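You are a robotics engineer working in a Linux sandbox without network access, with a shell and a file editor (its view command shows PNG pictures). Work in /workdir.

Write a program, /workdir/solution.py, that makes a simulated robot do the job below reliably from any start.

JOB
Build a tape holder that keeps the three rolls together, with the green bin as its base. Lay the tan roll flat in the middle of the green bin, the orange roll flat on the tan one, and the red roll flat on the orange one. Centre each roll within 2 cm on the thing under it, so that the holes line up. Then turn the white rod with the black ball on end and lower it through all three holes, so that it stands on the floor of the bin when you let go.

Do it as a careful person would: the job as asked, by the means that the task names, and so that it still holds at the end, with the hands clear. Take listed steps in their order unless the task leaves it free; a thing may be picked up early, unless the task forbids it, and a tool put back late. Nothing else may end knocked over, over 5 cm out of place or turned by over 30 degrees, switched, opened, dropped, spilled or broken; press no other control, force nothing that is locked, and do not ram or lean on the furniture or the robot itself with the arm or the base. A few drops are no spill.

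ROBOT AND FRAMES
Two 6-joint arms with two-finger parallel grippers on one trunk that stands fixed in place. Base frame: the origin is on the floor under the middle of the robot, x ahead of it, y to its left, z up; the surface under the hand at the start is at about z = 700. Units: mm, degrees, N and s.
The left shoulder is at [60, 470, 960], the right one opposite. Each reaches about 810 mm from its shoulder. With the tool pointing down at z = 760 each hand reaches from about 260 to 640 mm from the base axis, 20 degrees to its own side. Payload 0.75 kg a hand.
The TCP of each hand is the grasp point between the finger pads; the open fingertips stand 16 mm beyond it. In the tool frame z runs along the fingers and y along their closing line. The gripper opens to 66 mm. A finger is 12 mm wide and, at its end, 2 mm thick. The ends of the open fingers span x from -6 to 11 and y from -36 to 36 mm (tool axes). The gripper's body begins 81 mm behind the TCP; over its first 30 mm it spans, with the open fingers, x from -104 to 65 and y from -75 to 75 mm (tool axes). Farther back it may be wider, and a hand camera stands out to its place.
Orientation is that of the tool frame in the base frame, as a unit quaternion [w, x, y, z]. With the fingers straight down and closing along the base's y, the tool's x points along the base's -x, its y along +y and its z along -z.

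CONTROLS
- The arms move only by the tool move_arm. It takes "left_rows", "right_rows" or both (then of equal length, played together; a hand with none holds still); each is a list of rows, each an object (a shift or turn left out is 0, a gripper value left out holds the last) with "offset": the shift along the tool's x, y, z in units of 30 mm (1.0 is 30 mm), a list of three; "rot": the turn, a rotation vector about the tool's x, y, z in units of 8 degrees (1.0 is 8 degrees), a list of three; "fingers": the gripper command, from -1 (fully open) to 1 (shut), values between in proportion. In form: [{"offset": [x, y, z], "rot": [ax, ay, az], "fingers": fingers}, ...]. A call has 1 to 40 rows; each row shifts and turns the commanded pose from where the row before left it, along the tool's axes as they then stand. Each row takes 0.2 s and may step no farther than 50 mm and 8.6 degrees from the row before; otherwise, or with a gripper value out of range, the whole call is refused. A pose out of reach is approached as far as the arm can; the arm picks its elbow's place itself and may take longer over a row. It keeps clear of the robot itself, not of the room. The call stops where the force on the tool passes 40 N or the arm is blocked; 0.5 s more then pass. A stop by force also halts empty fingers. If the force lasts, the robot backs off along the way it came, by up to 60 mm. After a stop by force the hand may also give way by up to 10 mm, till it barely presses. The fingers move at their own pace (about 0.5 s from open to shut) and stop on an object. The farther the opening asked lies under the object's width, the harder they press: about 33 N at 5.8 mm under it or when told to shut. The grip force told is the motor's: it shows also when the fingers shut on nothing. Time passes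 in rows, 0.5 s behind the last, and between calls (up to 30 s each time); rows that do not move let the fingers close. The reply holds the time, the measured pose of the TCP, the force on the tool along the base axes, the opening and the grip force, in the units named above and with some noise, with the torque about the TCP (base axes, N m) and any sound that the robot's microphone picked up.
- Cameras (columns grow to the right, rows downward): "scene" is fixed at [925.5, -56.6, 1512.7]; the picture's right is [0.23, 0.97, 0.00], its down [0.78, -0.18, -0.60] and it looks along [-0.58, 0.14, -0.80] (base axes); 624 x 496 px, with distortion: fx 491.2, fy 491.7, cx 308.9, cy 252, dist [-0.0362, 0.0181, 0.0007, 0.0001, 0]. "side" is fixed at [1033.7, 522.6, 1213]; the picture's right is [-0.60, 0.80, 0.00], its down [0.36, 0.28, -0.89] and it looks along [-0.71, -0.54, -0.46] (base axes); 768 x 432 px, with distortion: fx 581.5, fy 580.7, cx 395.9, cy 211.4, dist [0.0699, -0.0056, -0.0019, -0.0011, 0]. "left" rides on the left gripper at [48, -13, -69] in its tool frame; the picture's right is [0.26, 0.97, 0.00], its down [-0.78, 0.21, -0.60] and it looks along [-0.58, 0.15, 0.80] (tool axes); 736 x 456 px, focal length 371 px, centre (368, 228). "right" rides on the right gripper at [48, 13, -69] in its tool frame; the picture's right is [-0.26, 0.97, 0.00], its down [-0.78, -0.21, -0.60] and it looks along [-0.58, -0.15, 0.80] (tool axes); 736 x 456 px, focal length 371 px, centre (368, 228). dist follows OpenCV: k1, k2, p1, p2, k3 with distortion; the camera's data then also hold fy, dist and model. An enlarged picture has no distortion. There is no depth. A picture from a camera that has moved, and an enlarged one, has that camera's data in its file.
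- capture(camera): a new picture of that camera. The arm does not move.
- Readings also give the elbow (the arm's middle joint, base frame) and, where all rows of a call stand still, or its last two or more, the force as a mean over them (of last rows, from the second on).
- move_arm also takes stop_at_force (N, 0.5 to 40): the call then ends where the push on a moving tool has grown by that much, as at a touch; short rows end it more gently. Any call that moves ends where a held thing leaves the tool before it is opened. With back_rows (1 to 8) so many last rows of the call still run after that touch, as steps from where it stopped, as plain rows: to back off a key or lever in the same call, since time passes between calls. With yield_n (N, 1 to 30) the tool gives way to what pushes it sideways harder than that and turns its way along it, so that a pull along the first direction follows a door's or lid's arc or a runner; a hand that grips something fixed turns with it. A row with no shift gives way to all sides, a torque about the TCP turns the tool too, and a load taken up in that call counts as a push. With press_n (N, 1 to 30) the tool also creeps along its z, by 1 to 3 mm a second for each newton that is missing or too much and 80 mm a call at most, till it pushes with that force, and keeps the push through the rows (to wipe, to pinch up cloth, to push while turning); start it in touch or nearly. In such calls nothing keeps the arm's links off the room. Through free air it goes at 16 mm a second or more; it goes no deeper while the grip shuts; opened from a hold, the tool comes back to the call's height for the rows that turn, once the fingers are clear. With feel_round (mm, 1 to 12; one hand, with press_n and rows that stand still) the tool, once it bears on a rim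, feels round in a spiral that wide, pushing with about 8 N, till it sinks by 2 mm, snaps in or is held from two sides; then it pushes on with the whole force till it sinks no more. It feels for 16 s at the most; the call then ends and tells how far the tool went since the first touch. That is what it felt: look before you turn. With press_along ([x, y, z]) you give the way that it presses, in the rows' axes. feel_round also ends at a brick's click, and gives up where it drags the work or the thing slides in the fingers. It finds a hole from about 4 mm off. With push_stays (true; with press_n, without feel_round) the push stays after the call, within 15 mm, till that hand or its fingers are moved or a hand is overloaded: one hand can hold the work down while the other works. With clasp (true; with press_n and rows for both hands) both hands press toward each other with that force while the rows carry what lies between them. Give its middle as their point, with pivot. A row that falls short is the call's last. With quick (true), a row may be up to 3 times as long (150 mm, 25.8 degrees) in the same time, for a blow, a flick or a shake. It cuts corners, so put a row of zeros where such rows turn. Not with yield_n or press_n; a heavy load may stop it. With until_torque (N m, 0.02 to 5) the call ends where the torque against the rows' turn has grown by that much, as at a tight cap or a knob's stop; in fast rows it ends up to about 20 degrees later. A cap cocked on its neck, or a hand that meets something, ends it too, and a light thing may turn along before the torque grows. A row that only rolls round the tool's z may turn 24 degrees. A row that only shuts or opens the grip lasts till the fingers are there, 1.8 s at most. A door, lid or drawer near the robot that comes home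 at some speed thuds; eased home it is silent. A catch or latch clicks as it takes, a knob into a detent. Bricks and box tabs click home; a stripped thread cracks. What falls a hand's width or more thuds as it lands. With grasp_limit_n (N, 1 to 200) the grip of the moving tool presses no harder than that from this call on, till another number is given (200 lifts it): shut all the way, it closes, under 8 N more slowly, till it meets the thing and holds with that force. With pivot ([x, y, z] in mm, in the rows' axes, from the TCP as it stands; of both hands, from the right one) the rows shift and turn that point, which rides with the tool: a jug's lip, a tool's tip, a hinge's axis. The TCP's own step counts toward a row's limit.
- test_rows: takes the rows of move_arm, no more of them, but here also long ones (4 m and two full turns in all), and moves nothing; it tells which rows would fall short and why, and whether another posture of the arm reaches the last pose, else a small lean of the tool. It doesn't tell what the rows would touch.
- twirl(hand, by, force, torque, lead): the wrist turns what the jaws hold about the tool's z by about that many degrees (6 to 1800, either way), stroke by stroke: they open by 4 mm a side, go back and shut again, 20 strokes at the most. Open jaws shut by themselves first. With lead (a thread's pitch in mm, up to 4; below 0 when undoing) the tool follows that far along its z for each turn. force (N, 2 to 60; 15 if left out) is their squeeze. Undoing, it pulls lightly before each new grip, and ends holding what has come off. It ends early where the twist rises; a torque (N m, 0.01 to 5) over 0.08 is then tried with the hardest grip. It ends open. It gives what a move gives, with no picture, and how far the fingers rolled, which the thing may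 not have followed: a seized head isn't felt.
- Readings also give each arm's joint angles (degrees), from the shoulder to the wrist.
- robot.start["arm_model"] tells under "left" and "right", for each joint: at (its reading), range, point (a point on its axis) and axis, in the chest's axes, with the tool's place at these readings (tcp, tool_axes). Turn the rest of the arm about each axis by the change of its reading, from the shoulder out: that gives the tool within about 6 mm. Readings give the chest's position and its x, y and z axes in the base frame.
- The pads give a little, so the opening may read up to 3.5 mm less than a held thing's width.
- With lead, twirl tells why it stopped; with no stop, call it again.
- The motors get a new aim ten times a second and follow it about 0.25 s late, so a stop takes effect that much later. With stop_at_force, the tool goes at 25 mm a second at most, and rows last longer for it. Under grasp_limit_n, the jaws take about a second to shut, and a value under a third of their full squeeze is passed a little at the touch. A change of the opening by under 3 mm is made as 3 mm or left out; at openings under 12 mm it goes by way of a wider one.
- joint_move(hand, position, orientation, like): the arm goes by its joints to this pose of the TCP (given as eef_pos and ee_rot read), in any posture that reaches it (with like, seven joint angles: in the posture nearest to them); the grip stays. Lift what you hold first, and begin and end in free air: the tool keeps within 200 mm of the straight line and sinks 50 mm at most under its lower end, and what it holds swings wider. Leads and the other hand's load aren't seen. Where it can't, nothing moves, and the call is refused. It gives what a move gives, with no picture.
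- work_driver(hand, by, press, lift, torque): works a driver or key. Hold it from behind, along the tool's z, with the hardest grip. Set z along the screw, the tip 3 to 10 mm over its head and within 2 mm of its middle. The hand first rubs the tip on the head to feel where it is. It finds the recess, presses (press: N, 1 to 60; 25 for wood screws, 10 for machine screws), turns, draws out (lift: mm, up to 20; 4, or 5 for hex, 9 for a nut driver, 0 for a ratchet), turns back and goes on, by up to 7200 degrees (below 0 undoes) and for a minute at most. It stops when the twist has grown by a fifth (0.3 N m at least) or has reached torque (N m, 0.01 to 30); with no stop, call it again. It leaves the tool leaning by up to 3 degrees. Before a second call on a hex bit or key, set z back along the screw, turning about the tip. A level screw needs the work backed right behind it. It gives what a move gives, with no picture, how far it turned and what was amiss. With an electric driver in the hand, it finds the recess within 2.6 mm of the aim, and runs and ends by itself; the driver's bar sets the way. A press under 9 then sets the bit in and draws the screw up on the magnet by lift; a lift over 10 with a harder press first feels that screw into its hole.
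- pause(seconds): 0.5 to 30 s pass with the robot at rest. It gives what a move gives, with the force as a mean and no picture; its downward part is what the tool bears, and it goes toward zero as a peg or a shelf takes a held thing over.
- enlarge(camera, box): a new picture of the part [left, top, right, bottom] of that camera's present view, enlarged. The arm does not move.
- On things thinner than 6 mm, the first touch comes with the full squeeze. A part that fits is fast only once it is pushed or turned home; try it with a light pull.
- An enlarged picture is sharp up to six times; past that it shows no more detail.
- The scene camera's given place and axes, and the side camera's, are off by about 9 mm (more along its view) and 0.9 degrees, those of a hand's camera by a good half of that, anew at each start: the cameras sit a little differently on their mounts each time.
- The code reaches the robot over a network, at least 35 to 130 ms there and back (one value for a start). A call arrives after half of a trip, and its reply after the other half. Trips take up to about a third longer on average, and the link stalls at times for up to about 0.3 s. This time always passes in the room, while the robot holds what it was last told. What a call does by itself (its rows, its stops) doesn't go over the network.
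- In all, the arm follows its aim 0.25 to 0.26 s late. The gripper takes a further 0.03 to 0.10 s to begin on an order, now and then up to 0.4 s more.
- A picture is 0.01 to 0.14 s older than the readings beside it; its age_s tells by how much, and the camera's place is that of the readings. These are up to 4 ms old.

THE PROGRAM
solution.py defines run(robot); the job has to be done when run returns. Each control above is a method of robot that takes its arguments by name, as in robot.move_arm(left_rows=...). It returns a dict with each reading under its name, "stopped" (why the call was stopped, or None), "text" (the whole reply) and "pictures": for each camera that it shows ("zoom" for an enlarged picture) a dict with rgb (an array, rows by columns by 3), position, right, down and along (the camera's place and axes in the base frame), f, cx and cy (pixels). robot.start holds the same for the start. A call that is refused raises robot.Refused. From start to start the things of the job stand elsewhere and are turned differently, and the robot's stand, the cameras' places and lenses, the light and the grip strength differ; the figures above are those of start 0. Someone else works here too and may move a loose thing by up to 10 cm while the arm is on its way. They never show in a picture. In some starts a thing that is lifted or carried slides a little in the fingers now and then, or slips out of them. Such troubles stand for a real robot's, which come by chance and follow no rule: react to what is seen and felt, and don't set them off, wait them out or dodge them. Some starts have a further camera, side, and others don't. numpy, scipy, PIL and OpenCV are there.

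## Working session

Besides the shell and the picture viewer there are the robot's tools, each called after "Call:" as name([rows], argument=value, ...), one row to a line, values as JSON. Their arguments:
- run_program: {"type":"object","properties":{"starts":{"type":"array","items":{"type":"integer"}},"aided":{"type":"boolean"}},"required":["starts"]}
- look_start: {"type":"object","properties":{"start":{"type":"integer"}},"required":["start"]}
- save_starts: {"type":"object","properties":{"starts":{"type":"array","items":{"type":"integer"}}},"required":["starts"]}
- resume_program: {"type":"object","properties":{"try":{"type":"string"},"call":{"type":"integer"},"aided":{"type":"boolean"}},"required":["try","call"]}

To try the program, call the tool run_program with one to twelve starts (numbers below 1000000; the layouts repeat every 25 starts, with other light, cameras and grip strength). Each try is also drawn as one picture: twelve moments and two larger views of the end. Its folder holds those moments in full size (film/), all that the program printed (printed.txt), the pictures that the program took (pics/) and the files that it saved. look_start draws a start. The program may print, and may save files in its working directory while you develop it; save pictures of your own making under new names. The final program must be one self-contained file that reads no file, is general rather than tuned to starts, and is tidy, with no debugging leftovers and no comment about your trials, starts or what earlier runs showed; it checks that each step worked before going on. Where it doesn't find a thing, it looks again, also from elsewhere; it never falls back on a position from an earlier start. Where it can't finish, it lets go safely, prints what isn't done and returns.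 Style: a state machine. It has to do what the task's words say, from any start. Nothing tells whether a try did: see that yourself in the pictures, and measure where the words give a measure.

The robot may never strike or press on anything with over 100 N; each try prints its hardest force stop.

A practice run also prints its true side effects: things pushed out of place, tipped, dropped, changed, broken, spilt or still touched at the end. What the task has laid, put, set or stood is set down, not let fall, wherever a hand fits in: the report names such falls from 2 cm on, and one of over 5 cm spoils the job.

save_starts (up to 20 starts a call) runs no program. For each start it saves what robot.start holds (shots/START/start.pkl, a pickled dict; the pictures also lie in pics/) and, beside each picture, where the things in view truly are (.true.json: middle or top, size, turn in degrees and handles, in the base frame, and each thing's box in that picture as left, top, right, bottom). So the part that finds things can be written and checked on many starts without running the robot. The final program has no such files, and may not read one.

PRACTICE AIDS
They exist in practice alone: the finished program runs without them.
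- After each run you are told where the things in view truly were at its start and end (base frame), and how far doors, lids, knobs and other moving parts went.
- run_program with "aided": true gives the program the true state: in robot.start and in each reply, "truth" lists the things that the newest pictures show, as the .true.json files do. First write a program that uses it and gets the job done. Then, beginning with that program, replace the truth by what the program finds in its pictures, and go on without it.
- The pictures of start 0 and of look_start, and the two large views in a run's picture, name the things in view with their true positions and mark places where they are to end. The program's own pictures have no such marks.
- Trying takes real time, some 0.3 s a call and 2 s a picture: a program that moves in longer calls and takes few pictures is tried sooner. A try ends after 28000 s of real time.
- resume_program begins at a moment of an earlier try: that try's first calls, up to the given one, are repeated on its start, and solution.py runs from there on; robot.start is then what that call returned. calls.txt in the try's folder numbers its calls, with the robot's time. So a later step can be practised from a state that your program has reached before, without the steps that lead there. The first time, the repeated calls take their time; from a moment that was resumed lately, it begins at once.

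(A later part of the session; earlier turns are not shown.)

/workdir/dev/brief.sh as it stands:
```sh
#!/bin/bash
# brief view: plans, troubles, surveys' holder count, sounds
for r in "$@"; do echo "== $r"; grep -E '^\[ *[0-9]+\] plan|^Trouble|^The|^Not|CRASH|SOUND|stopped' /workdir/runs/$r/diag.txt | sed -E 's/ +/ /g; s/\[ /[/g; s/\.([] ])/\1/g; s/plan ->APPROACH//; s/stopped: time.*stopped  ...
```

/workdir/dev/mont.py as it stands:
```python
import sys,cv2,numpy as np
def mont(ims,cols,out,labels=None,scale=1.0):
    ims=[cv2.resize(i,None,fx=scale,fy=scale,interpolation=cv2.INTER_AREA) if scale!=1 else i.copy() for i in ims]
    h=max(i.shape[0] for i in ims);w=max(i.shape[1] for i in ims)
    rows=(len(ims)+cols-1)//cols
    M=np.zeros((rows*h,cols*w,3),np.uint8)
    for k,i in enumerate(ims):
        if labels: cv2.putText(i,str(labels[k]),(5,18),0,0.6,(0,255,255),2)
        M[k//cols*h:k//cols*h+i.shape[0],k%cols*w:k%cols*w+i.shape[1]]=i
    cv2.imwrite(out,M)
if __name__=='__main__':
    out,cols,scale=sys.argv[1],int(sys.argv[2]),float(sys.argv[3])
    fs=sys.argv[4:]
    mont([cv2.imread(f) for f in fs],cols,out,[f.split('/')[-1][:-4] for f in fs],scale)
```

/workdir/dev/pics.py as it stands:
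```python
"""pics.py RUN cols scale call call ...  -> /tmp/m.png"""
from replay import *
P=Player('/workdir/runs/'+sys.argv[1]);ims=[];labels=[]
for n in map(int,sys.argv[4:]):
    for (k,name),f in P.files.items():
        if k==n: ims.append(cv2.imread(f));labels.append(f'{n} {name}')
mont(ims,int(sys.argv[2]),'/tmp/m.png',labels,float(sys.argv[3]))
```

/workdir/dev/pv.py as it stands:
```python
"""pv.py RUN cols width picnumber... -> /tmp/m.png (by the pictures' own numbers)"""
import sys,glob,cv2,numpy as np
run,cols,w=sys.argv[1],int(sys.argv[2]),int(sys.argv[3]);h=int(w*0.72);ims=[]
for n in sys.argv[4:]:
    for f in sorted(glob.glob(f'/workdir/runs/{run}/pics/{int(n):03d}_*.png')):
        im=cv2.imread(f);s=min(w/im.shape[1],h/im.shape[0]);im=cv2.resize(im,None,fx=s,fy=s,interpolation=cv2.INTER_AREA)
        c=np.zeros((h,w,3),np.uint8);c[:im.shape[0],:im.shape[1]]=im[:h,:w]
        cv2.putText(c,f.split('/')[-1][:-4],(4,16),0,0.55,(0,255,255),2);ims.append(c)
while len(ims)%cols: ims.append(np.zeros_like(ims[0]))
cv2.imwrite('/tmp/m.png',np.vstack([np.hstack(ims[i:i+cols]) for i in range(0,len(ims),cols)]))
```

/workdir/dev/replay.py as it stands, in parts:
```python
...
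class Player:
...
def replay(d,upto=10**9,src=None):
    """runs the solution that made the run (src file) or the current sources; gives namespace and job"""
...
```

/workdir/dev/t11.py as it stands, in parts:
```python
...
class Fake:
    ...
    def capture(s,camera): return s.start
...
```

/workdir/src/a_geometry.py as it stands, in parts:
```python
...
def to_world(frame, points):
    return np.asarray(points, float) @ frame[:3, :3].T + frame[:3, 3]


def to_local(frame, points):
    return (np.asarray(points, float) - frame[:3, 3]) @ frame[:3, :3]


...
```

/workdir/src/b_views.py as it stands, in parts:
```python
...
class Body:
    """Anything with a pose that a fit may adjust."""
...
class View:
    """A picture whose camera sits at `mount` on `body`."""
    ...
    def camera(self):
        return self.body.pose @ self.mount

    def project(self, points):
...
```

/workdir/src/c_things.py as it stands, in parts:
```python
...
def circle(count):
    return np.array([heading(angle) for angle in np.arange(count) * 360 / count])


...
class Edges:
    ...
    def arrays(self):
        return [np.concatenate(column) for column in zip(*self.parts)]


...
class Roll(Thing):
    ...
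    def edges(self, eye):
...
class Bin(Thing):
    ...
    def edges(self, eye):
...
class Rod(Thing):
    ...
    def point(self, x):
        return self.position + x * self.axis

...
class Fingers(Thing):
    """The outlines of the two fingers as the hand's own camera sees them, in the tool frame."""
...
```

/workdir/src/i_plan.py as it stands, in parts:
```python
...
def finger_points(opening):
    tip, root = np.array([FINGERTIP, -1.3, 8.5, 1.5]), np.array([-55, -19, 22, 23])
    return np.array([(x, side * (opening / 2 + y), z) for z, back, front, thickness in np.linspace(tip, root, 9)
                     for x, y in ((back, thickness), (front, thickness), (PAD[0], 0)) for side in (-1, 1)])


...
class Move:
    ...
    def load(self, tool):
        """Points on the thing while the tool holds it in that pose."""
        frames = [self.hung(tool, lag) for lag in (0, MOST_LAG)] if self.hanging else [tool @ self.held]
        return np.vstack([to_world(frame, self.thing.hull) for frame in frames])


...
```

Call:
run_program(starts=[214,219,221,222], aided=true)

```text
start 214: the program ran to its end; ended at 306 s after 268 calls; force stops 0; side effects: none; picture: runs/031_start214/film.png
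truly, at the start (base frame, mm): tape roll middle [412.0, 281.0, 724.0], turned 153.0 degrees; first green parts bin top [420.0, 57.0, 706.0], turned -1.0 degrees; marking tape roll middle [411.0, -166.0, 725.0], turned 84.0 degrees; warning tape roll middle [587.0, -120.0, 724.0], turned 143.0 degrees; downrod middle [615.0, 233.0, 721.0], turned 61.0 degrees; parts bin middle [420.0, 57.0, 730.0], turned -1.0 degrees
truly, at the end (base frame, mm): tape roll middle [423.0, 54.0, 730.0], turned -175.0 degrees; marking tape roll middle [424.0, 53.0, 779.0], turned 107.0 degrees; warning tape roll middle [423.0, 54.0, 828.0], turned 160.0 degrees; downrod middle [423.0, 53.0, 806.0], turned -172.0 degrees
Trouble in ALIGN: the tan roll isn't seen in the fingers
Trouble in RECOVER: the tan roll isn't seen in the fingers
Trouble in RECOVER: the tan roll isn't seen in the fingers
Trouble in RECOVER: the tan roll isn't seen in the fingers
Trouble in RECOVER: the tan roll isn't seen in the fingers
Trouble in RECOVER: the tan roll isn't seen in the fingers
The tape holder is built.
cpu 63 s True

start 219: the program ran to its end; ended at 315 s after 266 calls; force stops 0; side effects: none; picture: runs/031_start219/film.png
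truly, at the start (base frame, mm): tape roll middle [398.0, 150.0, 724.0], turned -10.0 degrees; first green parts bin top [367.0, -51.0, 706.0], turned 4.0 degrees; marking tape roll middle [358.0, -229.0, 725.0], turned -4.0 degrees; warning tape roll middle [548.0, -337.0, 724.0], turned -125.0 degrees; downrod middle [578.0, 28.0, 721.0], turned 4.0 degrees; parts bin middle [367.0, -51.0, 730.0], turned 4.0 degrees; tape measure middle [750.0, -262.0, 733.0], turned -90.0 degrees
truly, at the end (base frame, mm): tape roll middle [366.0, -46.0, 730.0], turned -37.0 degrees; marking tape roll middle [368.0, -47.0, 779.0], turned 39.0 degrees; warning tape roll middle [367.0, -47.0, 828.0], turned -111.0 degrees; downrod middle [366.0, -46.0, 806.0], turned 174.0 degrees
The tape holder is built.
cpu 69 s True

start 221: the program ran to its end; ended at 229 s after 207 calls; force stops 0; side effects: none; picture: runs/031_start221/film.png
truly, at the start (base frame, mm): tape roll middle [351.0, 218.0, 724.0], turned 104.0 degrees; first green parts bin top [348.0, 50.0, 706.0], turned -90.0 degrees; marking tape roll middle [362.0, -125.0, 725.0], turned 8.0 degrees; warning tape roll middle [527.0, -233.0, 724.0], turned 31.0 degrees; downrod middle [603.0, 230.0, 721.0], turned -145.0 degrees; parts bin middle [348.0, 50.0, 730.0], turned -90.0 degrees
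truly, at the end (base frame, mm): tape roll middle [343.0, 45.0, 730.0], turned 17.0 degrees; marking tape roll middle [343.0, 45.0, 779.0], turned -55.0 degrees; warning tape roll middle [343.0, 45.0, 828.0], turned 69.0 degrees; downrod middle [341.0, 44.0, 806.0], turned 178.0 degrees
The tape holder is built.
cpu 52 s True

start 222: the program ran to its end; ended at 850 s after 669 calls; force stops 23, the hardest at 46 N; side effects: none; picture: runs/031_start222/film.png
truly, at the start (base frame, mm): tape roll middle [346.0, 248.0, 724.0], turned 154.0 degrees; first green parts bin top [403.0, -4.0, 706.0], turned -179.0 degrees; marking tape roll middle [307.0, -153.0, 725.0], turned 169.0 degrees; warning tape roll middle [577.0, -253.0, 724.0], turned 74.0 degrees; downrod middle [559.0, 91.0, 721.0], turned -99.0 degrees; parts bin middle [403.0, -4.0, 730.0], turned -179.0 degrees
truly, at the end (base frame, mm): tape roll middle [399.0, 3.0, 730.0], turned -36.0 degrees; marking tape roll middle [400.0, 1.0, 779.0], turned 0.0 degrees; warning tape roll middle [399.0, 2.0, 828.0], turned 105.0 degrees; downrod middle [529.0, 169.0, 721.0], turned -112.0 degrees
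eft arm was stopped in row 6 (left hand): the force on the tool passed its limit at 40 N (the readings are from after the stop)
Trouble in GRASP: the left arm was stopped in row 6 (left hand): the force on the tool passed its limit at 40 N (the readings are from after the stop)
Trouble in GRASP: the left arm was stopped in row 2 (left hand): the force on the tool passed its limit at 40 N (the readings are from after the stop)
Trouble in GRASP: the left arm was stopped in row 2 (left hand): the force on the tool passed its limit at 46 N (the readings are from after the stop)
Trouble in GRASP: the left arm was stopped in row 2 (left hand): the force on the tool passed its limit at 44 N (the readings are from after the stop)
Trouble in GRASP: the left arm was stopped in row 6 (left hand): the force on the tool passed its limit at 40 N (the readings are from after the stop)
Not in place: rod
cpu 121 s True
```

```bash
cd /workdir && dev/brief.sh 031_start222 031_start214 | cut -c1-170; cat dev/ctx.sh
```

```text
== 031_start222
[16]  tan roll left pick[395 -128 0 0]
[67]  orange roll right pick[434 -46 0 -0]
[118]  red roll right pick[525 139 -0 0]
[160]  rod left spot [532 168] pick[601 65 -12 -10]
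[208]  rod left pick[585 -113 8 20]
 stopped in row 6 (left hand): the force on the tool passed its limit at 40 N (the readings are from after the stop); the commande
Trouble in GRASP: the left arm was stopped in row 6 (left hand): the force on the tool passed its limit at 40 N (the readings are 
[226]  rod left pick[586 -113 8 20]
 stopped in row 2 (left hand): the force on the tool passed its limit at 40 N (the readings are from after the stop); the commande
Trouble in GRASP: the left arm was stopped in row 2 (left hand): the force on the tool passed its limit at 40 N (the readings are 
[244]  rod left pick[585 -112 8 20]
Trouble in GRASP: the fingers don't get round the rod
[267]  rod left pick[578 -110 8 20]
 stopped in row 2 (left hand): the force on the tool passed its limit at 40 N (the readings are from after the stop); the commande
Trouble in GRASP: the left arm was stopped in row 2 (left hand): the force on the tool passed its limit at 40 N (the readings are 
[285]  rod left pick[578 -110 8 20]
 stopped in row 2 (left hand): the force on the tool passed its limit at 40 N (the readings are from after the stop); the commande
Trouble in GRASP: the left arm was stopped in row 2 (left hand): the force on the tool passed its limit at 40 N (the readings are 
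[303]  rod left pick[578 -110 8 20]
 stopped in row 2 (left hand): the force on the tool passed its limit at 40 N (the readings are from after the stop); the commande
Trouble in GRASP: the left arm was stopped in row 2 (left hand): the force on the tool passed its limit at 40 N (the readings are 
[323]  rod left pick[578 -110 8 20]
 stopped in row 2 (left hand): the force on the tool passed its limit at 40 N (the readings are from after the stop); the commande
Trouble in GRASP: the left arm was stopped in row 2 (left hand): the force on the tool passed its limit at 40 N (the readings are 
[341]  rod left pick[578 -110 8 20]
Trouble in GRASP: the fingers don't get round the rod
[365]  rod left pick[569 -106 8 20]
 stopped in row 2 (left hand): the force on the tool passed its limit at 40 N (the readings are from after the stop); the commande
Trouble in GRASP: the left arm was stopped in row 2 (left hand): the force on the tool passed its limit at 40 N (the readings are 
[384]  rod left pick[569 -106 8 20]
 stopped in row 2 (left hand): the force on the tool passed its limit at 40 N (the readings are from after the stop); the commande
Trouble in GRASP: the left arm was stopped in row 2 (left hand): the force on the tool passed its limit at 40 N (the readings are 
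[403]  rod left pick[569 -106 8 20]
 stopped in row 2 (left hand): the force on the tool passed its limit at 40 N (the readings are from after the stop); the commande
Trouble in GRASP: the left arm was stopped in row 2 (left hand): the force on the tool passed its limit at 40 N (the readings are 
[421]  rod left pick[569 -106 8 20]
 stopped in row 2 (left hand): the force on the tool passed its limit at 40 N (the readings are from after the stop); the commande
Trouble in GRASP: the left arm was stopped in row 2 (left hand): the force on the tool passed its limit at 40 N (the readings are 
[439]  rod left pick[569 -106 8 20]
 stopped in row 2 (left hand): the force on the tool passed its limit at 40 N (the readings are from after the stop); the commande
Trouble in GRASP: the left arm was stopped in row 2 (left hand): the force on the tool passed its limit at 40 N (the readings are 
[457]  rod left pick[569 -106 8 20]
 stopped in row 2 (left hand): the force on the tool passed its limit at 40 N (the readings are from after the stop); the commande
Trouble in GRASP: the left arm was stopped in row 2 (left hand): the force on the tool passed its limit at 40 N (the readings are 
[475]  rod left pick[570 -106 8 20]
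 stopped in row 2 (left hand): the force on the tool passed its limit at 40 N (the readings are from after the stop); the commande
Trouble in GRASP: the left arm was stopped in row 2 (left hand): the force on the tool passed its limit at 40 N (the readings are 
[493]  rod left pick[570 -106 8 20]
 stopped in row 2 (left hand): the force on the tool passed its limit at 40 N (the readings are from after the stop); the commande
Trouble in GRASP: the left arm was stopped in row 2 (left hand): the force on the tool passed its limit at 40 N (the readings are 
[511]  rod left pick[570 -106 8 20]
 stopped in row 2 (left hand): the force on the tool passed its limit at 40 N (the readings are from after the stop); the commande
Trouble in GRASP: the left arm was stopped in row 2 (left hand): the force on the tool passed its limit at 40 N (the readings are 
[530]  rod left pick[570 -106 8 20]
 stopped in row 2 (left hand): the force on the tool passed its limit at 44 N (the readings are from after the stop); the commande
Trouble in GRASP: the left arm was stopped in row 2 (left hand): the force on the tool passed its limit at 44 N (the readings are 
[550]  rod left pick[570 -106 8 20]
 stopped in row 2 (left hand): the force on the tool passed its limit at 40 N (the readings are from after the stop); the commande
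Trouble in GRASP: the left arm was stopped in row 2 (left hand): the force on the tool passed its limit at 40 N (the readings are 
[568]  rod left pick[571 -106 8 20]
 stopped in row 6 (left hand): the force on the tool passed its limit at 40 N (the readings are from after the stop); the commande
Trouble in GRASP: the left arm was stopped in row 6 (left hand): the force on the tool passed its limit at 40 N (the readings are 
[584]  rod left pick[570 -106 8 20]
 stopped in row 6 (left hand): the force on the tool passed its limit at 40 N (the readings are from after the stop); the commande
Trouble in GRASP: the left arm was stopped in row 6 (left hand): the force on the tool passed its limit at 40 N (the readings are 
[600]  rod left pick[570 -106 8 20]
 stopped in row 2 (left hand): the force on the tool passed its limit at 40 N (the readings are from after the stop); the commande
Trouble in GRASP: the left arm was stopped in row 2 (left hand): the force on the tool passed its limit at 40 N (the readings are 
[618]  rod left pick[570 -106 8 20]
 stopped in row 2 (left hand): the force on the tool passed its limit at 46 N (the readings are from after the stop); the commande
Trouble in GRASP: the left arm was stopped in row 2 (left hand): the force on the tool passed its limit at 46 N (the readings are 
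[638]  rod left pick[570 -106 8 20]
 stopped in row 2 (left hand): the force on the tool passed its limit at 44 N (the readings are from after the stop); the commande
Trouble in GRASP: the left arm was stopped in row 2 (left hand): the force on the tool passed its limit at 44 N (the readings are 
[657]  rod left pick[571 -106 8 20]
 stopped in row 6 (left hand): the force on the tool passed its limit at 40 N (the readings are from after the stop); the commande
Trouble in GRASP: the left arm was stopped in row 6 (left hand): the force on the tool passed its limit at 40 N (the readings are 
Not in place: rod
== 031_start214
[14]  tan roll left pick[465 -119 -0 0]
[19]  tan roll left pick[383 -94 0 10]
Trouble in ALIGN: the tan roll isn't seen in the fingers
      5 Trouble in RECOVER: the tan roll isn't seen in the fingers
[67]  orange roll right pick[432 128 0 20]
[117]  red roll right pick[613 -151 -0 20]
[162]  rod left spot [580 240] pick[601 -85 12 0]
[207]  rod left pick[547 -74 8 10]
The tape holder is built.
#!/bin/bash
# ctx.sh RUN fromcall tocall
awk -v a=$2 -v b=$3 '{ if (match($0,/^\[ *[0-9]+\]/)) {n=substr($0,2,RLENGTH-2)+0}; if (n>=a && n<=b) print }' /workdir/runs/$1/diag.txt | grep -v '^Trouble.*was stopped' | sed -E 's/ rem\[[^]]*\]//; s/\.0([],])/\1/g; s/ +/ /g; s/\[ /[/g; s/ \]/]/g; s/, / /g; s/stopped: time.*stopped in/stopped in/; s/\(the readings.*//; s/; the commanded.*//; s/\.([] ])/\1/g; s/ opening [0-9]+//; s/green\[0 0 0\] //' | cut -c1-${W:-190}
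```

View /workdir/runs/031_start222/film.png

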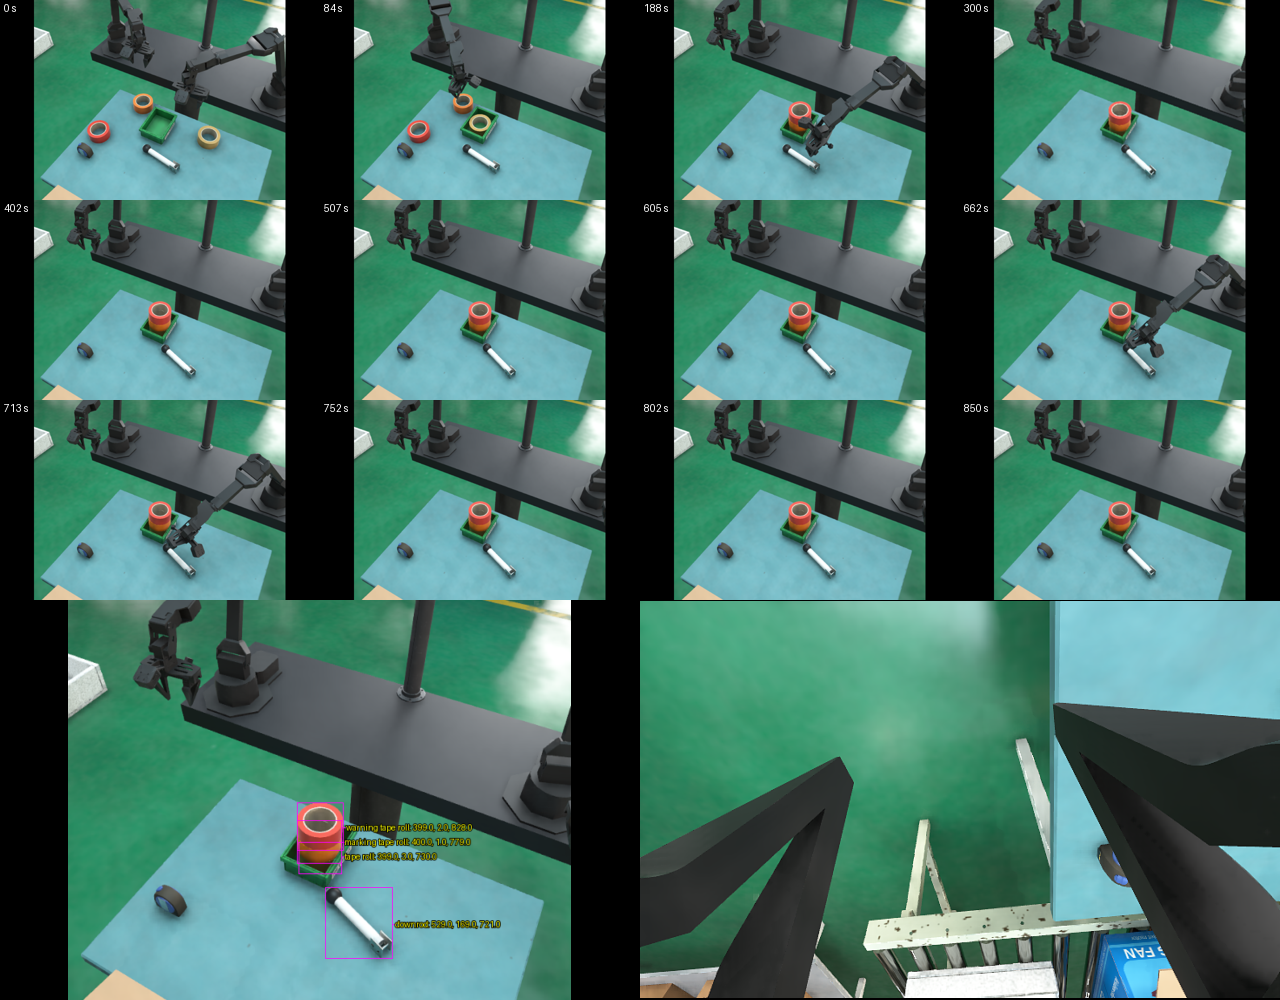

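```bash
cd /workdir && dev/ctx.sh 031_start222 200 290; cd dev && python3 - <<'E'
import pickle,numpy as np
np.set_printoptions(precision=1,suppress=True,linewidth=200)
L=pickle.load(open('/workdir/runs/031_start222/log.pkl','rb'))
for i in range(208,262):
    n,kw,r=L[i]
    if n=='move_arm' and 'left_rows' in kw:
        rows=kw['left_rows']
        print(i,len(rows),'pos',r['left_eef_pos'],'F',r['left_force'],'M',r['left_moment'],'w',r['left_width'],'J',r['left_joint angles'],(r['stopped'] or '')[:25])
E
```

```text
[203] release ->SURVEY w39.1 tool[547.7 215.9 783.7] true[536 166 721] tilt0 est-true[-0.3 0.3 0] tilt0.0 inbin[-138 -165 -9] ph2.0
[208] survey ->PLAN gauge[5 -1.7] tan[-2 -1.6 0.3] orange[1 0.3 0.3] red[-0.2 0.4 0.3] rod[-1 0.5 0] holder 4
[208] plan ->APPROACH rod left pick[585 -113 8 20]
[216] approach->GRASP w55.9 tool[513.7 116.5 766.4] off[-0 -2.5 3.4 -0 -1.2 1.9] true[536 166 721] tilt0 est-true[0.3 4.9 0] tilt0.0
 stopped in row 6 (left hand): the force on the tool passed its limit at 40 N 
[217] grasp ->TROUBLE w55.9 tool[517.8 96.8 732.5] true[536 166 721] tilt0 est-true[0.3 4.9 0] tilt0.0
[217] recover ->WITHDRAW w55.9 tool[517.8 96.8 732.5] true[536 166 721] tilt0 est-true[0.3 4.9 0] tilt0.0
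[219] withdraw->SURVEY w55.9 tool[519.9 114.9 786.3] true[536 166 721] tilt0 est-true[0.3 4.9 0] tilt0.0
[226] survey ->PLAN gauge[5 -1.7] tan[-2 -1.6 0.3] orange[1 0.3 0.3] red[-0.3 0.3 0.3] rod[-0.7 0.5 0] holder 4
[226] plan ->APPROACH rod left pick[586 -113 8 20]
[234] approach->GRASP w55.9 tool[514.8 110.1 763.5] off[-1.7 -1.2 0.6 4.7 0.7 -2.4] true[536 166 721] tilt0 est-true[-0.5 0.3 0] tilt0.0
 stopped in row 2 (left hand): the force on the tool passed its limit at 40 N 
[237] grasp ->TROUBLE w55.9 tool[517.4 94.5 730] true[536 166 721] tilt0 est-true[-0.1 0.9 0] tilt0.0
[237] recover ->WITHDRAW w55.9 tool[517.4 94.5 730] true[536 166 721] tilt0 est-true[-0.1 0.9 0] tilt0.0
[239] withdraw->SURVEY w55.9 tool[518.7 111.4 783.2] true[536 166 721] tilt0 est-true[-0.1 0.9 0] tilt0.0
[244] survey ->PLAN gauge[5 -1.7] tan[-2 -1.6 0.3] orange[1 0.3 0.3] red[-0.3 0.4 0.3] rod[-0.4 0.8 0] holder 4
[244] plan ->APPROACH rod left pick[585 -112 8 20]
[252] approach->GRASP w55.9 tool[517.1 116.4 766.1] off[-1.5 0.3 -3.3 6.5 5.3 -5.6] true[536 166 721] tilt0 est-true[0.4 0.5 0] tilt0.0
[258] grasp ->TROUBLE w57.8 tool[520.7 94.4 730] true[536 166 721] tilt0 est-true[0.3 0.8 0] tilt0.0
Trouble in GRASP: the fingers don't get round the rod
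[258] recover ->WITHDRAW w57.8 tool[520.7 94.4 730] true[536 166 721] tilt0 est-true[0.3 0.8 0] tilt0.0
[260] withdraw->SURVEY w55.9 tool[503.9 106.2 743.2] true[532 167 721] tilt0 est-true[4.3 -0.2 0] tilt0.0
[267] survey ->PLAN gauge[5 -1.7] tan[-2 -1.6 0.3] orange[1 0.3 0.3] red[-0.2 0.3 0.3] rod[-0.2 0.6 0] holder 4
[267] plan ->APPROACH rod left pick[578 -110 8 20]
[275] approach->GRASP w55.9 tool[505.3 115 765.2] off[-1.3 0.4 -3.1 5.2 5.3 -4.4] true[532 167 721] tilt0 est-true[-0.5 0.9 0] tilt0.0
 stopped in row 2 (left hand): the force on the tool passed its limit at 40 N 
[278] grasp ->TROUBLE w56.6 tool[509.5 97.8 730.5] true[532 167 721] tilt0 est-true[0.2 0.8 0] tilt0.0
[278] recover ->WITHDRAW w56.6 tool[509.5 97.8 730.5] true[532 167 721] tilt0 est-true[0.2 0.8 0] tilt0.0
[280] withdraw->SURVEY w55.9 tool[511.3 114 784.9] true[532 167 721] tilt0 est-true[0.2 0.8 0] tilt0.0
[285] survey ->PLAN gauge[5 -1.7] tan[-2 -1.6 0.3] orange[1 0.3 0.3] red[-0.2 0.4 0.3] rod[-0.1 0.7 0] holder 4
[285] plan ->APPROACH rod left pick[578 -110 8 20]
209 32 pos [517.3, 121.6, 802.2] F [-17.8, 11.6, 4.5] M [0.2, 0.38, -0.26] w 55.9 J [30.3, 46.1, 0.0, 72.1, 27.1, 49.9, 89.6] 
215 4 pos [515.9, 112.9, 759.1] F [-18.2, 11.9, 6.3] M [0.01, 0.02, -0.02] w 55.9 J [31.4, 51.9, 0.0, 69.7, 27.2, 47.3, 90.1] 
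217 6 pos [518.6, 94.1, 724.4] F [8.2, -5.8, -0.5] M [0.22, 0.27, -0.1] w 55.9 J [33.9, 59.2, 0.0, 61.0, 21.8, 49.0, 96.2] stopped in row 6 (left ha
218 1 pos [518.9, 94.3, 724.2] F [11.3, -6.6, -0.4] M [0.17, 0.42, -0.14] w 55.9 J [33.9, 59.2, 0.0, 61.0, 21.7, 48.9, 96.2] 
219 7 pos [522.1, 111.6, 779.1] F [20.6, -14.8, -9.9] M [-0.22, -0.31, 0.21] w 55.9 J [32.2, 50.9, 0.0, 66.5, 21.5, 50.9, 95.3] 
220 32 pos [324.8, 564.0, 1012.8] F [15.0, 3.4, 2.4] M [0.04, -0.45, 0.01] w 66.1 J [-18.7, -14.2, 0.0, 114.3, -1.3, 79.4, 3.9] 
227 32 pos [514.6, 124.0, 795.9] F [-18.4, 12.5, 3.6] M [0.19, 0.31, -0.22] w 55.9 J [31.6, 47.6, 0.0, 69.0, 20.6, 53.5, 95.8] 
233 4 pos [518.3, 115.1, 759.7] F [4.3, -3.4, 5.0] M [0.18, 0.37, -0.21] w 55.9 J [30.8, 51.9, 0.0, 69.8, 28.4, 47.3, 88.5] 
235 6 pos [520.1, 100.3, 725.3] F [-17.2, 14.9, 17.1] M [0.46, 0.88, -0.52] w 57.0 J [32.1, 57.3, 0.0, 66.4, 29.6, 44.2, 88.2] 
237 2 pos [520.7, 98.2, 725.7] F [1.0, -0.9, 0.6] M [0.15, 0.23, -0.16] w 55.9 J [32.4, 57.7, 0.0, 65.3, 28.5, 44.9, 89.4] stopped in row 2 (left ha
238 1 pos [521.0, 98.2, 725.7] F [9.2, -5.9, -1.0] M [0.06, 0.43, -0.09] w 55.9 J [32.4, 57.7, 0.0, 65.3, 28.5, 44.8, 89.4] 
239 7 pos [522.3, 114.3, 779.4] F [20.3, -12.7, -9.6] M [-0.16, -0.32, 0.21] w 55.9 J [30.9, 49.4, 0.0, 70.7, 27.9, 46.9, 89.0] 
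240 32 pos [326.1, 560.8, 1003.1] F [15.0, 4.6, 1.7] M [0.11, -0.37, 0.05] w 66.1 J [-22.3, -14.1, 0.0, 116.3, 4.9, 77.1, -3.2] 
245 32 pos [510.3, 125.8, 797.4] F [-16.5, 11.1, 4.1] M [0.07, 0.41, -0.19] w 55.9 J [30.3, 45.7, 0.0, 73.9, 27.1, 49.8, 89.8] 
251 4 pos [518.9, 122.2, 761.3] F [5.4, -3.4, 5.6] M [0.1, 0.4, -0.23] w 55.9 J [29.8, 49.6, 0.0, 75.2, 33.4, 42.3, 83.0] 
253 2 pos [515.5, 115.7, 759.8] F [-16.1, 10.5, 6.0] M [0.02, 0.39, -0.14] w 55.9 J [31.3, 49.7, 0.0, 74.7, 30.0, 41.5, 85.9] 
254 6 pos [521.2, 101.7, 726.9] F [-23.0, 18.5, 16.2] M [0.04, 0.12, 0.02] w 57.0 J [32.6, 55.5, 0.0, 70.0, 29.2, 39.3, 87.0] 
256 2 pos [521.9, 99.8, 725.5] F [-24.9, 22.1, 22.1] M [0.19, 0.4, -0.14] w 57.4 J [32.6, 57.3, 0.0, 65.9, 27.1, 43.8, 89.9] 
257 2 pos [523.1, 98.3, 725.6] F [-4.5, 14.6, 29.2] M [0.81, 1.57, -0.84] w 58.1 J [32.6, 57.4, 0.0, 65.8, 27.5, 43.5, 89.0] 
258 2 pos [523.4, 98.1, 725.2] F [5.2, 10.2, 33.6] M [0.98, 1.86, -1.06] w 57.8 J [32.6, 57.4, 0.0, 65.9, 27.6, 43.2, 89.3] 
259 1 pos [523.4, 98.1, 725.2] F [5.0, 11.8, 35.3] M [1.02, 1.89, -1.06] w 57.8 J [32.6, 57.4, 0.0, 65.9, 27.6, 43.2, 89.3] 
260 7 pos [506.2, 109.2, 738.3] F [17.8, -13.4, -11.5] M [-0.17, -0.34, 0.18] w 55.9 J [32.5, 53.3, 0.0, 71.3, 27.4, 44.5, 89.2] 
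261 38 pos [320.4, 552.8, 994.1] F [14.5, 4.5, 1.6] M [0.08, -0.41, 0.08] w 66.1 J [-20.7, -15.9, 0.0, 119.7, 4.4, 74.4, -2.9] 
```

```bash
cd /workdir && cat > solution.py <<'E'
import numpy as np
def run(robot):
    s=robot.start
    print({k:s.get(k) for k in ('time','left_width','left_eef_pos','left_force')})
    P=np.array([517.,95,730])
    for cam in ('scene','side'):
        try: r=robot.capture(camera=cam)
        except robot.Refused: continue
        p=r['pictures'][cam];d=P-p['position'];z=d@p['along']
        u=p['cx']+p['f']*(d@p['right'])/z;v=p['cy']+p['f']*(d@p['down'])/z
        robot.enlarge(camera=cam,box=[int(u-60),int(v-55),int(u+60),int(v+35)])
    robot.capture(camera='left')
    for t in r.get('truth') or []:
        if t['name']=='downrod': print(t)
E
cd dev && python3 pics.py 031_start222 3 0.7 216 234 236 252 255 277
```

```text
(no output)
```

View /tmp/m.png

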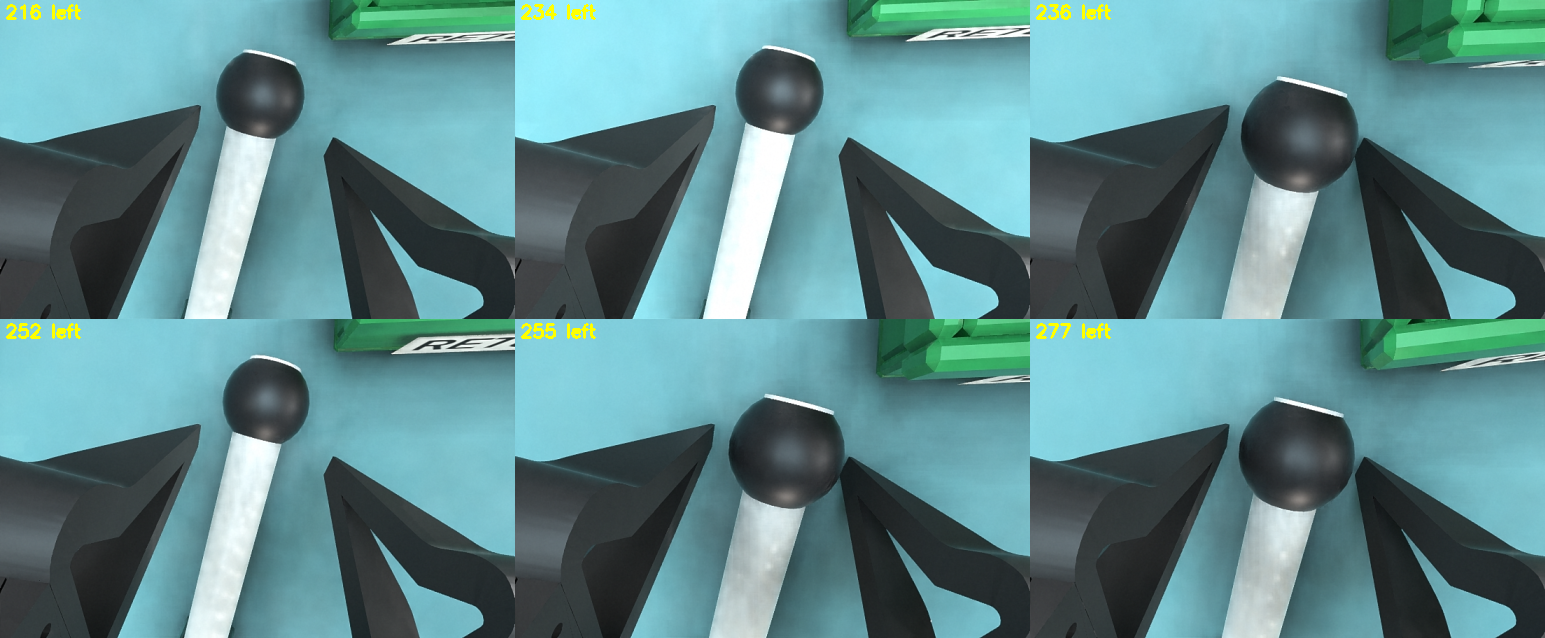

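Call:
resume_program(try="031_start222", call=258, aided=true)

```text
start 222: the program ran to its end; ended at 289 s after 5 calls; force stops 2, the hardest at 40 N; side effects: foamtable is still touched; picture: runs/032_start222/film.png
truly, at the start (base frame, mm): tape roll middle [346.0, 248.0, 724.0], turned 154.0 degrees; first green parts bin top [403.0, -4.0, 706.0], turned -179.0 degrees; marking tape roll middle [307.0, -153.0, 725.0], turned 169.0 degrees; warning tape roll middle [577.0, -253.0, 724.0], turned 74.0 degrees; downrod middle [559.0, 91.0, 721.0], turned -99.0 degrees; parts bin middle [403.0, -4.0, 730.0], turned -179.0 degrees
truly, at the end (base frame, mm): tape roll middle [399.0, 3.0, 730.0], turned -36.0 degrees; marking tape roll middle [400.0, 1.0, 779.0], turned 0.0 degrees; warning tape roll middle [399.0, 2.0, 828.0], turned 105.0 degrees; downrod middle [536.0, 166.0, 721.0], turned -106.0 degrees; parts bin middle [398.0, 1.0, 730.0], turned 180.0 degrees; tape measure middle [700.0, -243.0, 733.0], turned -90.0 degrees
{'time': 288.7, 'left_width': 57.8, 'left_eef_pos': [523.5, 98.2, 725.4], 'left_force': [6.5, 10.9, 34.2]}
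{'name': 'downrod', 'centre': [536.0, 166.0, 721.0], 'size': [200.0, 42.0, 42.0], 'yaw': -106.0, 'tilt': 0, 'foot_top_z': [700.0, 742.0]}
```

```bash
cd /workdir && ls runs/032_start222/pics; cat dev/replay.py | head -80; cat dev/p1.py
```

```text
290_scene.json
290_scene.png
291_zoom.json
291_zoom.png
292_side.json
292_side.png
293_zoom.json
293_zoom.png
294_left.json
294_left.png
"""usage: from replay import *; job=replay('runs/011_start1', upto=call number)"""
import sys;sys.path.insert(0,'/workdir/dev')
from common import *
import common
from PIL import Image
class Stop(BaseException): pass
class Player:
    replay=True
    class Refused(Exception): pass
    def __init__(s,d,upto=10**9):
        s.d=d;s.log=pickle.load(open(d+'/log.pkl','rb'));s.n=0;s.upto=upto
        fs=sorted(glob.glob(d+'/pics/*.png'),key=lambda f:int(os.path.basename(f).split('_')[0]))
        s.files={(0,os.path.basename(f)[4:-4]):f for f in fs if os.path.basename(f).startswith('000_')}
        rest=[f for f in fs if not os.path.basename(f).startswith('000_')]
        calls=[(n,next(iter(l[2]['pictures']))) for n,l in enumerate(s.log) if l[0] in('capture','enlarge') and isinstance(l[2],dict)]
        assert len(calls)==len(rest),(len(calls),len(rest))
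        s.files.update(zip(calls,rest));s.start=s.reply(0)
    def reply(s,n):
        r=dict(s.log[n][2])
        if r.get('pictures'):
            ps={}
            for k,p in r['pictures'].items():
                f=s.files.get((n,k))
                ps[k]=dict(p,rgb=np.array(Image.open(f).convert('RGB'))) if f else p
            r['pictures']=ps
        return r
    def __getattr__(s,name):
        def call(**kw):
            if s.n>=s.upto or s.n+1>=len(s.log): raise Stop('end')
            if s.log[s.n+1][0]!=name: raise Stop(f'diverged at {s.n+1}: {name} vs {s.log[s.n+1][0]}')
            s.n+=1
            if isinstance(s.log[s.n][2],tuple): raise s.Refused(s.log[s.n][2][1])
            return s.reply(s.n)
        return call
def replay(d,upto=10**9,src=None):
    """runs the solution that made the run (src file) or the current sources; gives namespace and job"""
    ns={}
    code=open(src).read() if src else ''.join(open(f).read() for f in sorted(glob.glob('/workdir/src/*.py')))+open('/workdir/dev/diag.py').read()
    exec(compile(code,'sol','exec'),ns)
    keep={}
    init=ns['Job'].__init__
    def new(self,robot): keep['job']=self;init(self,robot)
    ns['Job'].__init__=new
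    try: ns['run'](Player(d,upto))
    except Stop as e: print('replay:',e)
    return ns,keep['job']
"""p1.py RUN call ... : plans with the current planner in a recorded state"""
from replay import *
import io,contextlib
d='/workdir/runs/'+sys.argv[1]
for n in map(int,sys.argv[2:]):
    with contextlib.redirect_stdout(io.StringIO()): ns,job=replay(d,n,d+'/solution.py')
    exec(compile(open('/workdir/src/i_plan.py').read(),'plan','exec'),ns)
    W=job.world;t0=time.process_time();P=ns['Planner'](W,job.arms,job.failed);m=P.choose(W.wanted)
    if m is None: print(n,'none',time.process_time()-t0);continue
    print(n,W.wanted.name,W.wanted.position,m.arm.hand,'tier',P.most_lean,P.least_ease,'grasp',m.grasp[:3,3],'pick',m.arm.coordinates(m.pick).round(),'ease',round(m.arm.ease(m.pick)),'spot',None if m.spot is None else (m.spot[:2,3],round(bearing(m.spot[:3,0]))),'%.1fs'%(time.process_time()-t0))
```

```bash
cd /workdir/dev && cat > t222.py <<'E'
from replay import *
import io,contextlib
d='/workdir/runs/031_start222'
for n in (236,255,258):
    with contextlib.redirect_stdout(io.StringIO()): ns,job=replay(d,n,d+'/solution.py')
    globals().update({k:v for k,v in ns.items() if not k.startswith('__')})
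    m=job.move;a=m.arm
    for nm,T in (('pick',m.pick),('tool',a.tool)):
        f=to_world(T,finger_points(56))
        print(n,nm,T[:3,3],'axes z',T[2,:3].round(2),'lowest',f[np.argsort(f[:,2])[:3]].round(1).tolist(),'ball in tool',to_local(T,m.thing.point(82)))
    print('mount',a.mount[:3,3],job.world.rod.position,job.world.bin.position)
E
python3 t222.py; cd ..; python3 dev/pv.py 032_start222 2 800 291 293
```

```text
236 pick [509.4  95.4 722.7] axes z [ 0.3 -0.1 -0.9] lowest [[482.3, 98.8, 703.2], [482.4, 94.6, 704.9], [479.3, 90.1, 706.5]] ball in tool [5.  0.  3.6]
236 tool [511.3  98.1 729.6] axes z [ 0.3 -0.1 -0.9] lowest [[484.2, 101.0, 710.0], [484.3, 96.8, 711.7], [481.2, 92.3, 713.4]] ball in tool [ 5.4  2.1 11. ]
mount [ 52.4 -14.8 -70.9] [530.6 168.5 721. ] [392.8   2.6 700. ]
255 pick [510.2  95.  722.7] axes z [ 0.3 -0.1 -0.9] lowest [[483.0, 98.2, 703.2], [483.2, 93.9, 704.9], [480.1, 89.4, 706.5]] ball in tool [5.  0.  3.6]
255 tool [512.5  98.1 731.7] axes z [ 0.3 -0.2 -0.9] lowest [[486.1, 100.6, 711.1], [486.2, 96.4, 712.9], [483.0, 91.9, 714.6]] ball in tool [ 5.2  3.1 13. ]
mount [ 52.4 -14.8 -70.9] [530.8 168.2 721. ] [392.5   2.5 700. ]
258 pick [510.2  95.  722.7] axes z [ 0.3 -0.1 -0.9] lowest [[483.0, 98.2, 703.2], [483.2, 93.9, 704.9], [480.1, 89.4, 706.5]] ball in tool [5.  0.  3.6]
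258 tool [515.2  95.9 730. ] axes z [ 0.3 -0.1 -0.9] lowest [[488.2, 98.8, 710.3], [488.3, 94.6, 712.0], [485.2, 90.1, 713.7]] ball in tool [ 4.7  5.6 10.6]
mount [ 52.4 -14.8 -70.9] [530.8 168.2 721. ] [392.5   2.5 700. ]
```

View /tmp/m.png

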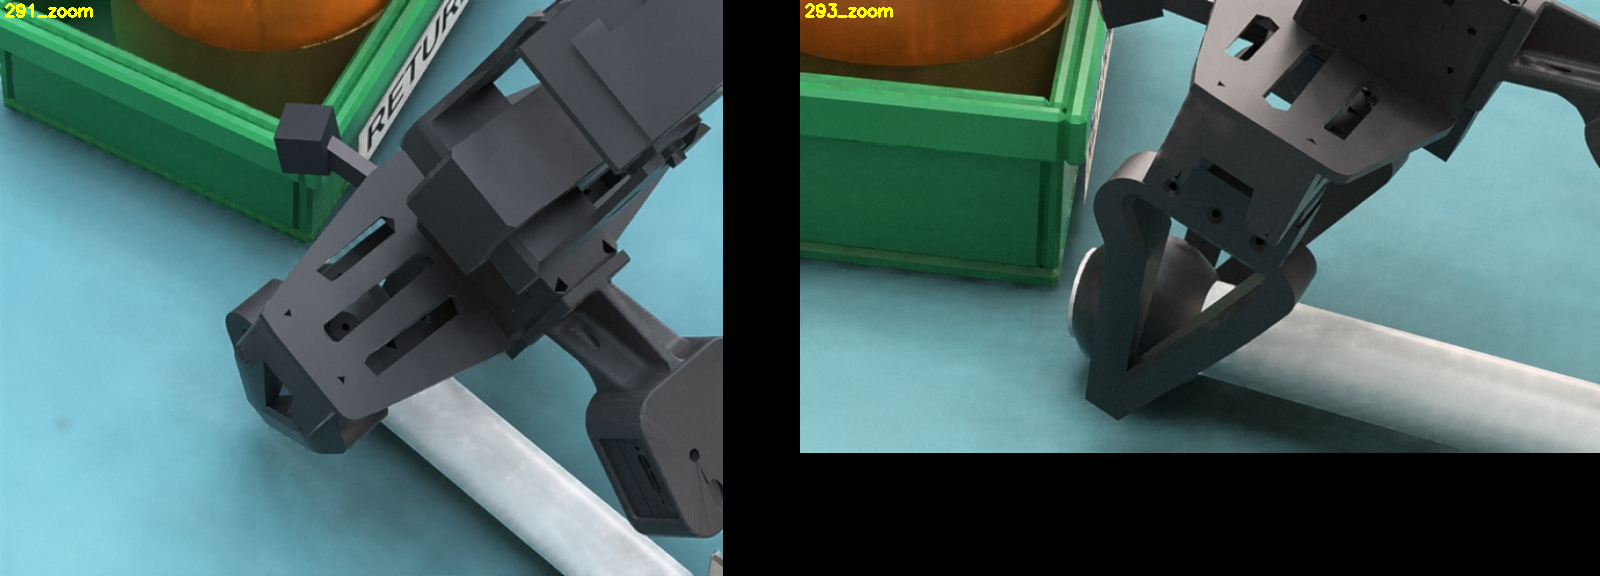

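```bash
cd /workdir/dev && cat common.py | head -60; cat > t222b.py <<'E'
from replay import *
import io,contextlib,json
d='/workdir/runs/031_start222'
with contextlib.redirect_stdout(io.StringIO()): ns,job=replay(d,258,d+'/solution.py')
globals().update({k:v for k,v in ns.items() if not k.startswith('__')})
m=job.move;a=m.arm;W=job.world
ims=[]
def pic(f):
    p=json.load(open(f+'.json'));p['rgb']=np.array(Image.open(f+'.png').convert('RGB'));return p
def dots(im,v,P,c):
    for q in v.project(P): cv2.circle(im,(int(q[0]),int(q[1])),2,c,-1)
R='/workdir/runs/032_start222/pics/'
for f,body,mount in (('291_zoom',W.views['scene'].body,None),('293_zoom',W.views['side'].body,None),('294_left',Body(a.tool),a.mount)):
    p=pic(R+f);v=View(p,body,np.ones(3,np.float32),mount);im=np.ascontiguousarray(p['rgb'][...,::-1])
    dots(im,v,to_world(a.tool,finger_points(57)),(0,255,255))
    for t in (W.rod,W.bin):
        dots(im,v,to_world(t.pose,t.edges(to_local(t.pose,v.camera[:3,3])).arrays()[0]),(0,0,255))
    ims.append(im)
P=Player(d);p=P.start['pictures']['left'];v=View(p,Body(np.eye(4)),np.ones(3,np.float32),a.mount);im=np.ascontiguousarray(p['rgb'][...,::-1])
dots(im,v,Fingers(65.9).edges(None).arrays()[0],(0,255,255));ims.append(im)
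mont(ims,2,'/tmp/m.png',['']*4,1.0)
E
python3 t222b.py
```

```text
import pickle,json,glob,sys,os,time
sys.path.insert(0,'/workdir/dev')
for _f in sorted(glob.glob('/workdir/src/*.py')):
    if os.environ.get('UPTO') and os.path.basename(_f)[0]>os.environ['UPTO']: break
    exec(compile(open(_f).read(),_f,'exec'))
from mont import mont
np.set_printoptions(precision=2,suppress=True,linewidth=200)
NAMES={'tape roll':'tan','marking tape roll':'orange','warning tape roll':'red','parts bin':'bin','downrod':'rod'}
def true_things(T):
    out={}
    for t in T:
        n=NAMES.get(t['name'])
        if n is None: continue
        c=np.array(t['centre'],float);R=turn([0,0,t['yaw']])
        if n=='bin': o=Bin();o.pose=pose(c-30*UP,R)
        elif n=='rod': o=Rod();o.pose=pose(c,R)
        else: o=Roll(n,50 if n=='orange' else 48);o.pose=pose(c,R)
        o.found=True;o.t=t;out[n]=o
    return out
def draw(view,matches,scale=1):
    im=np.clip(view.rgb[:,:,::-1]*255,0,255).astype(np.uint8).copy()
    im=cv2.resize(im,None,fx=scale,fy=scale)
    for m in matches:
        if m.view is not view: continue
        loc=m.thing.edges(to_local(m.thing.pose,view.camera[:3,3])).arrays()[0]
        for p in view.project(to_world(m.thing.pose,loc)):
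            if abs(p).max()<5000: cv2.circle(im,tuple(((p+.5)*scale-.5).round().astype(int)),1,(255,0,255),-1)
        e=m.errors()
        for p,q,s in zip(m.target,e,m.scale):
            cv2.circle(im,tuple(((p+.5)*scale-.5).round().astype(int)),2,(0,255,255) if abs(q)<0.6+1/s else (0,0,255),1)
    return im
def qpose(r,h):
    q=r[h+'_ee_rot'];return pose(r[h+'_eef_pos'],Rotation.from_quat([q[1],q[2],q[3],q[0]]).as_matrix())
```

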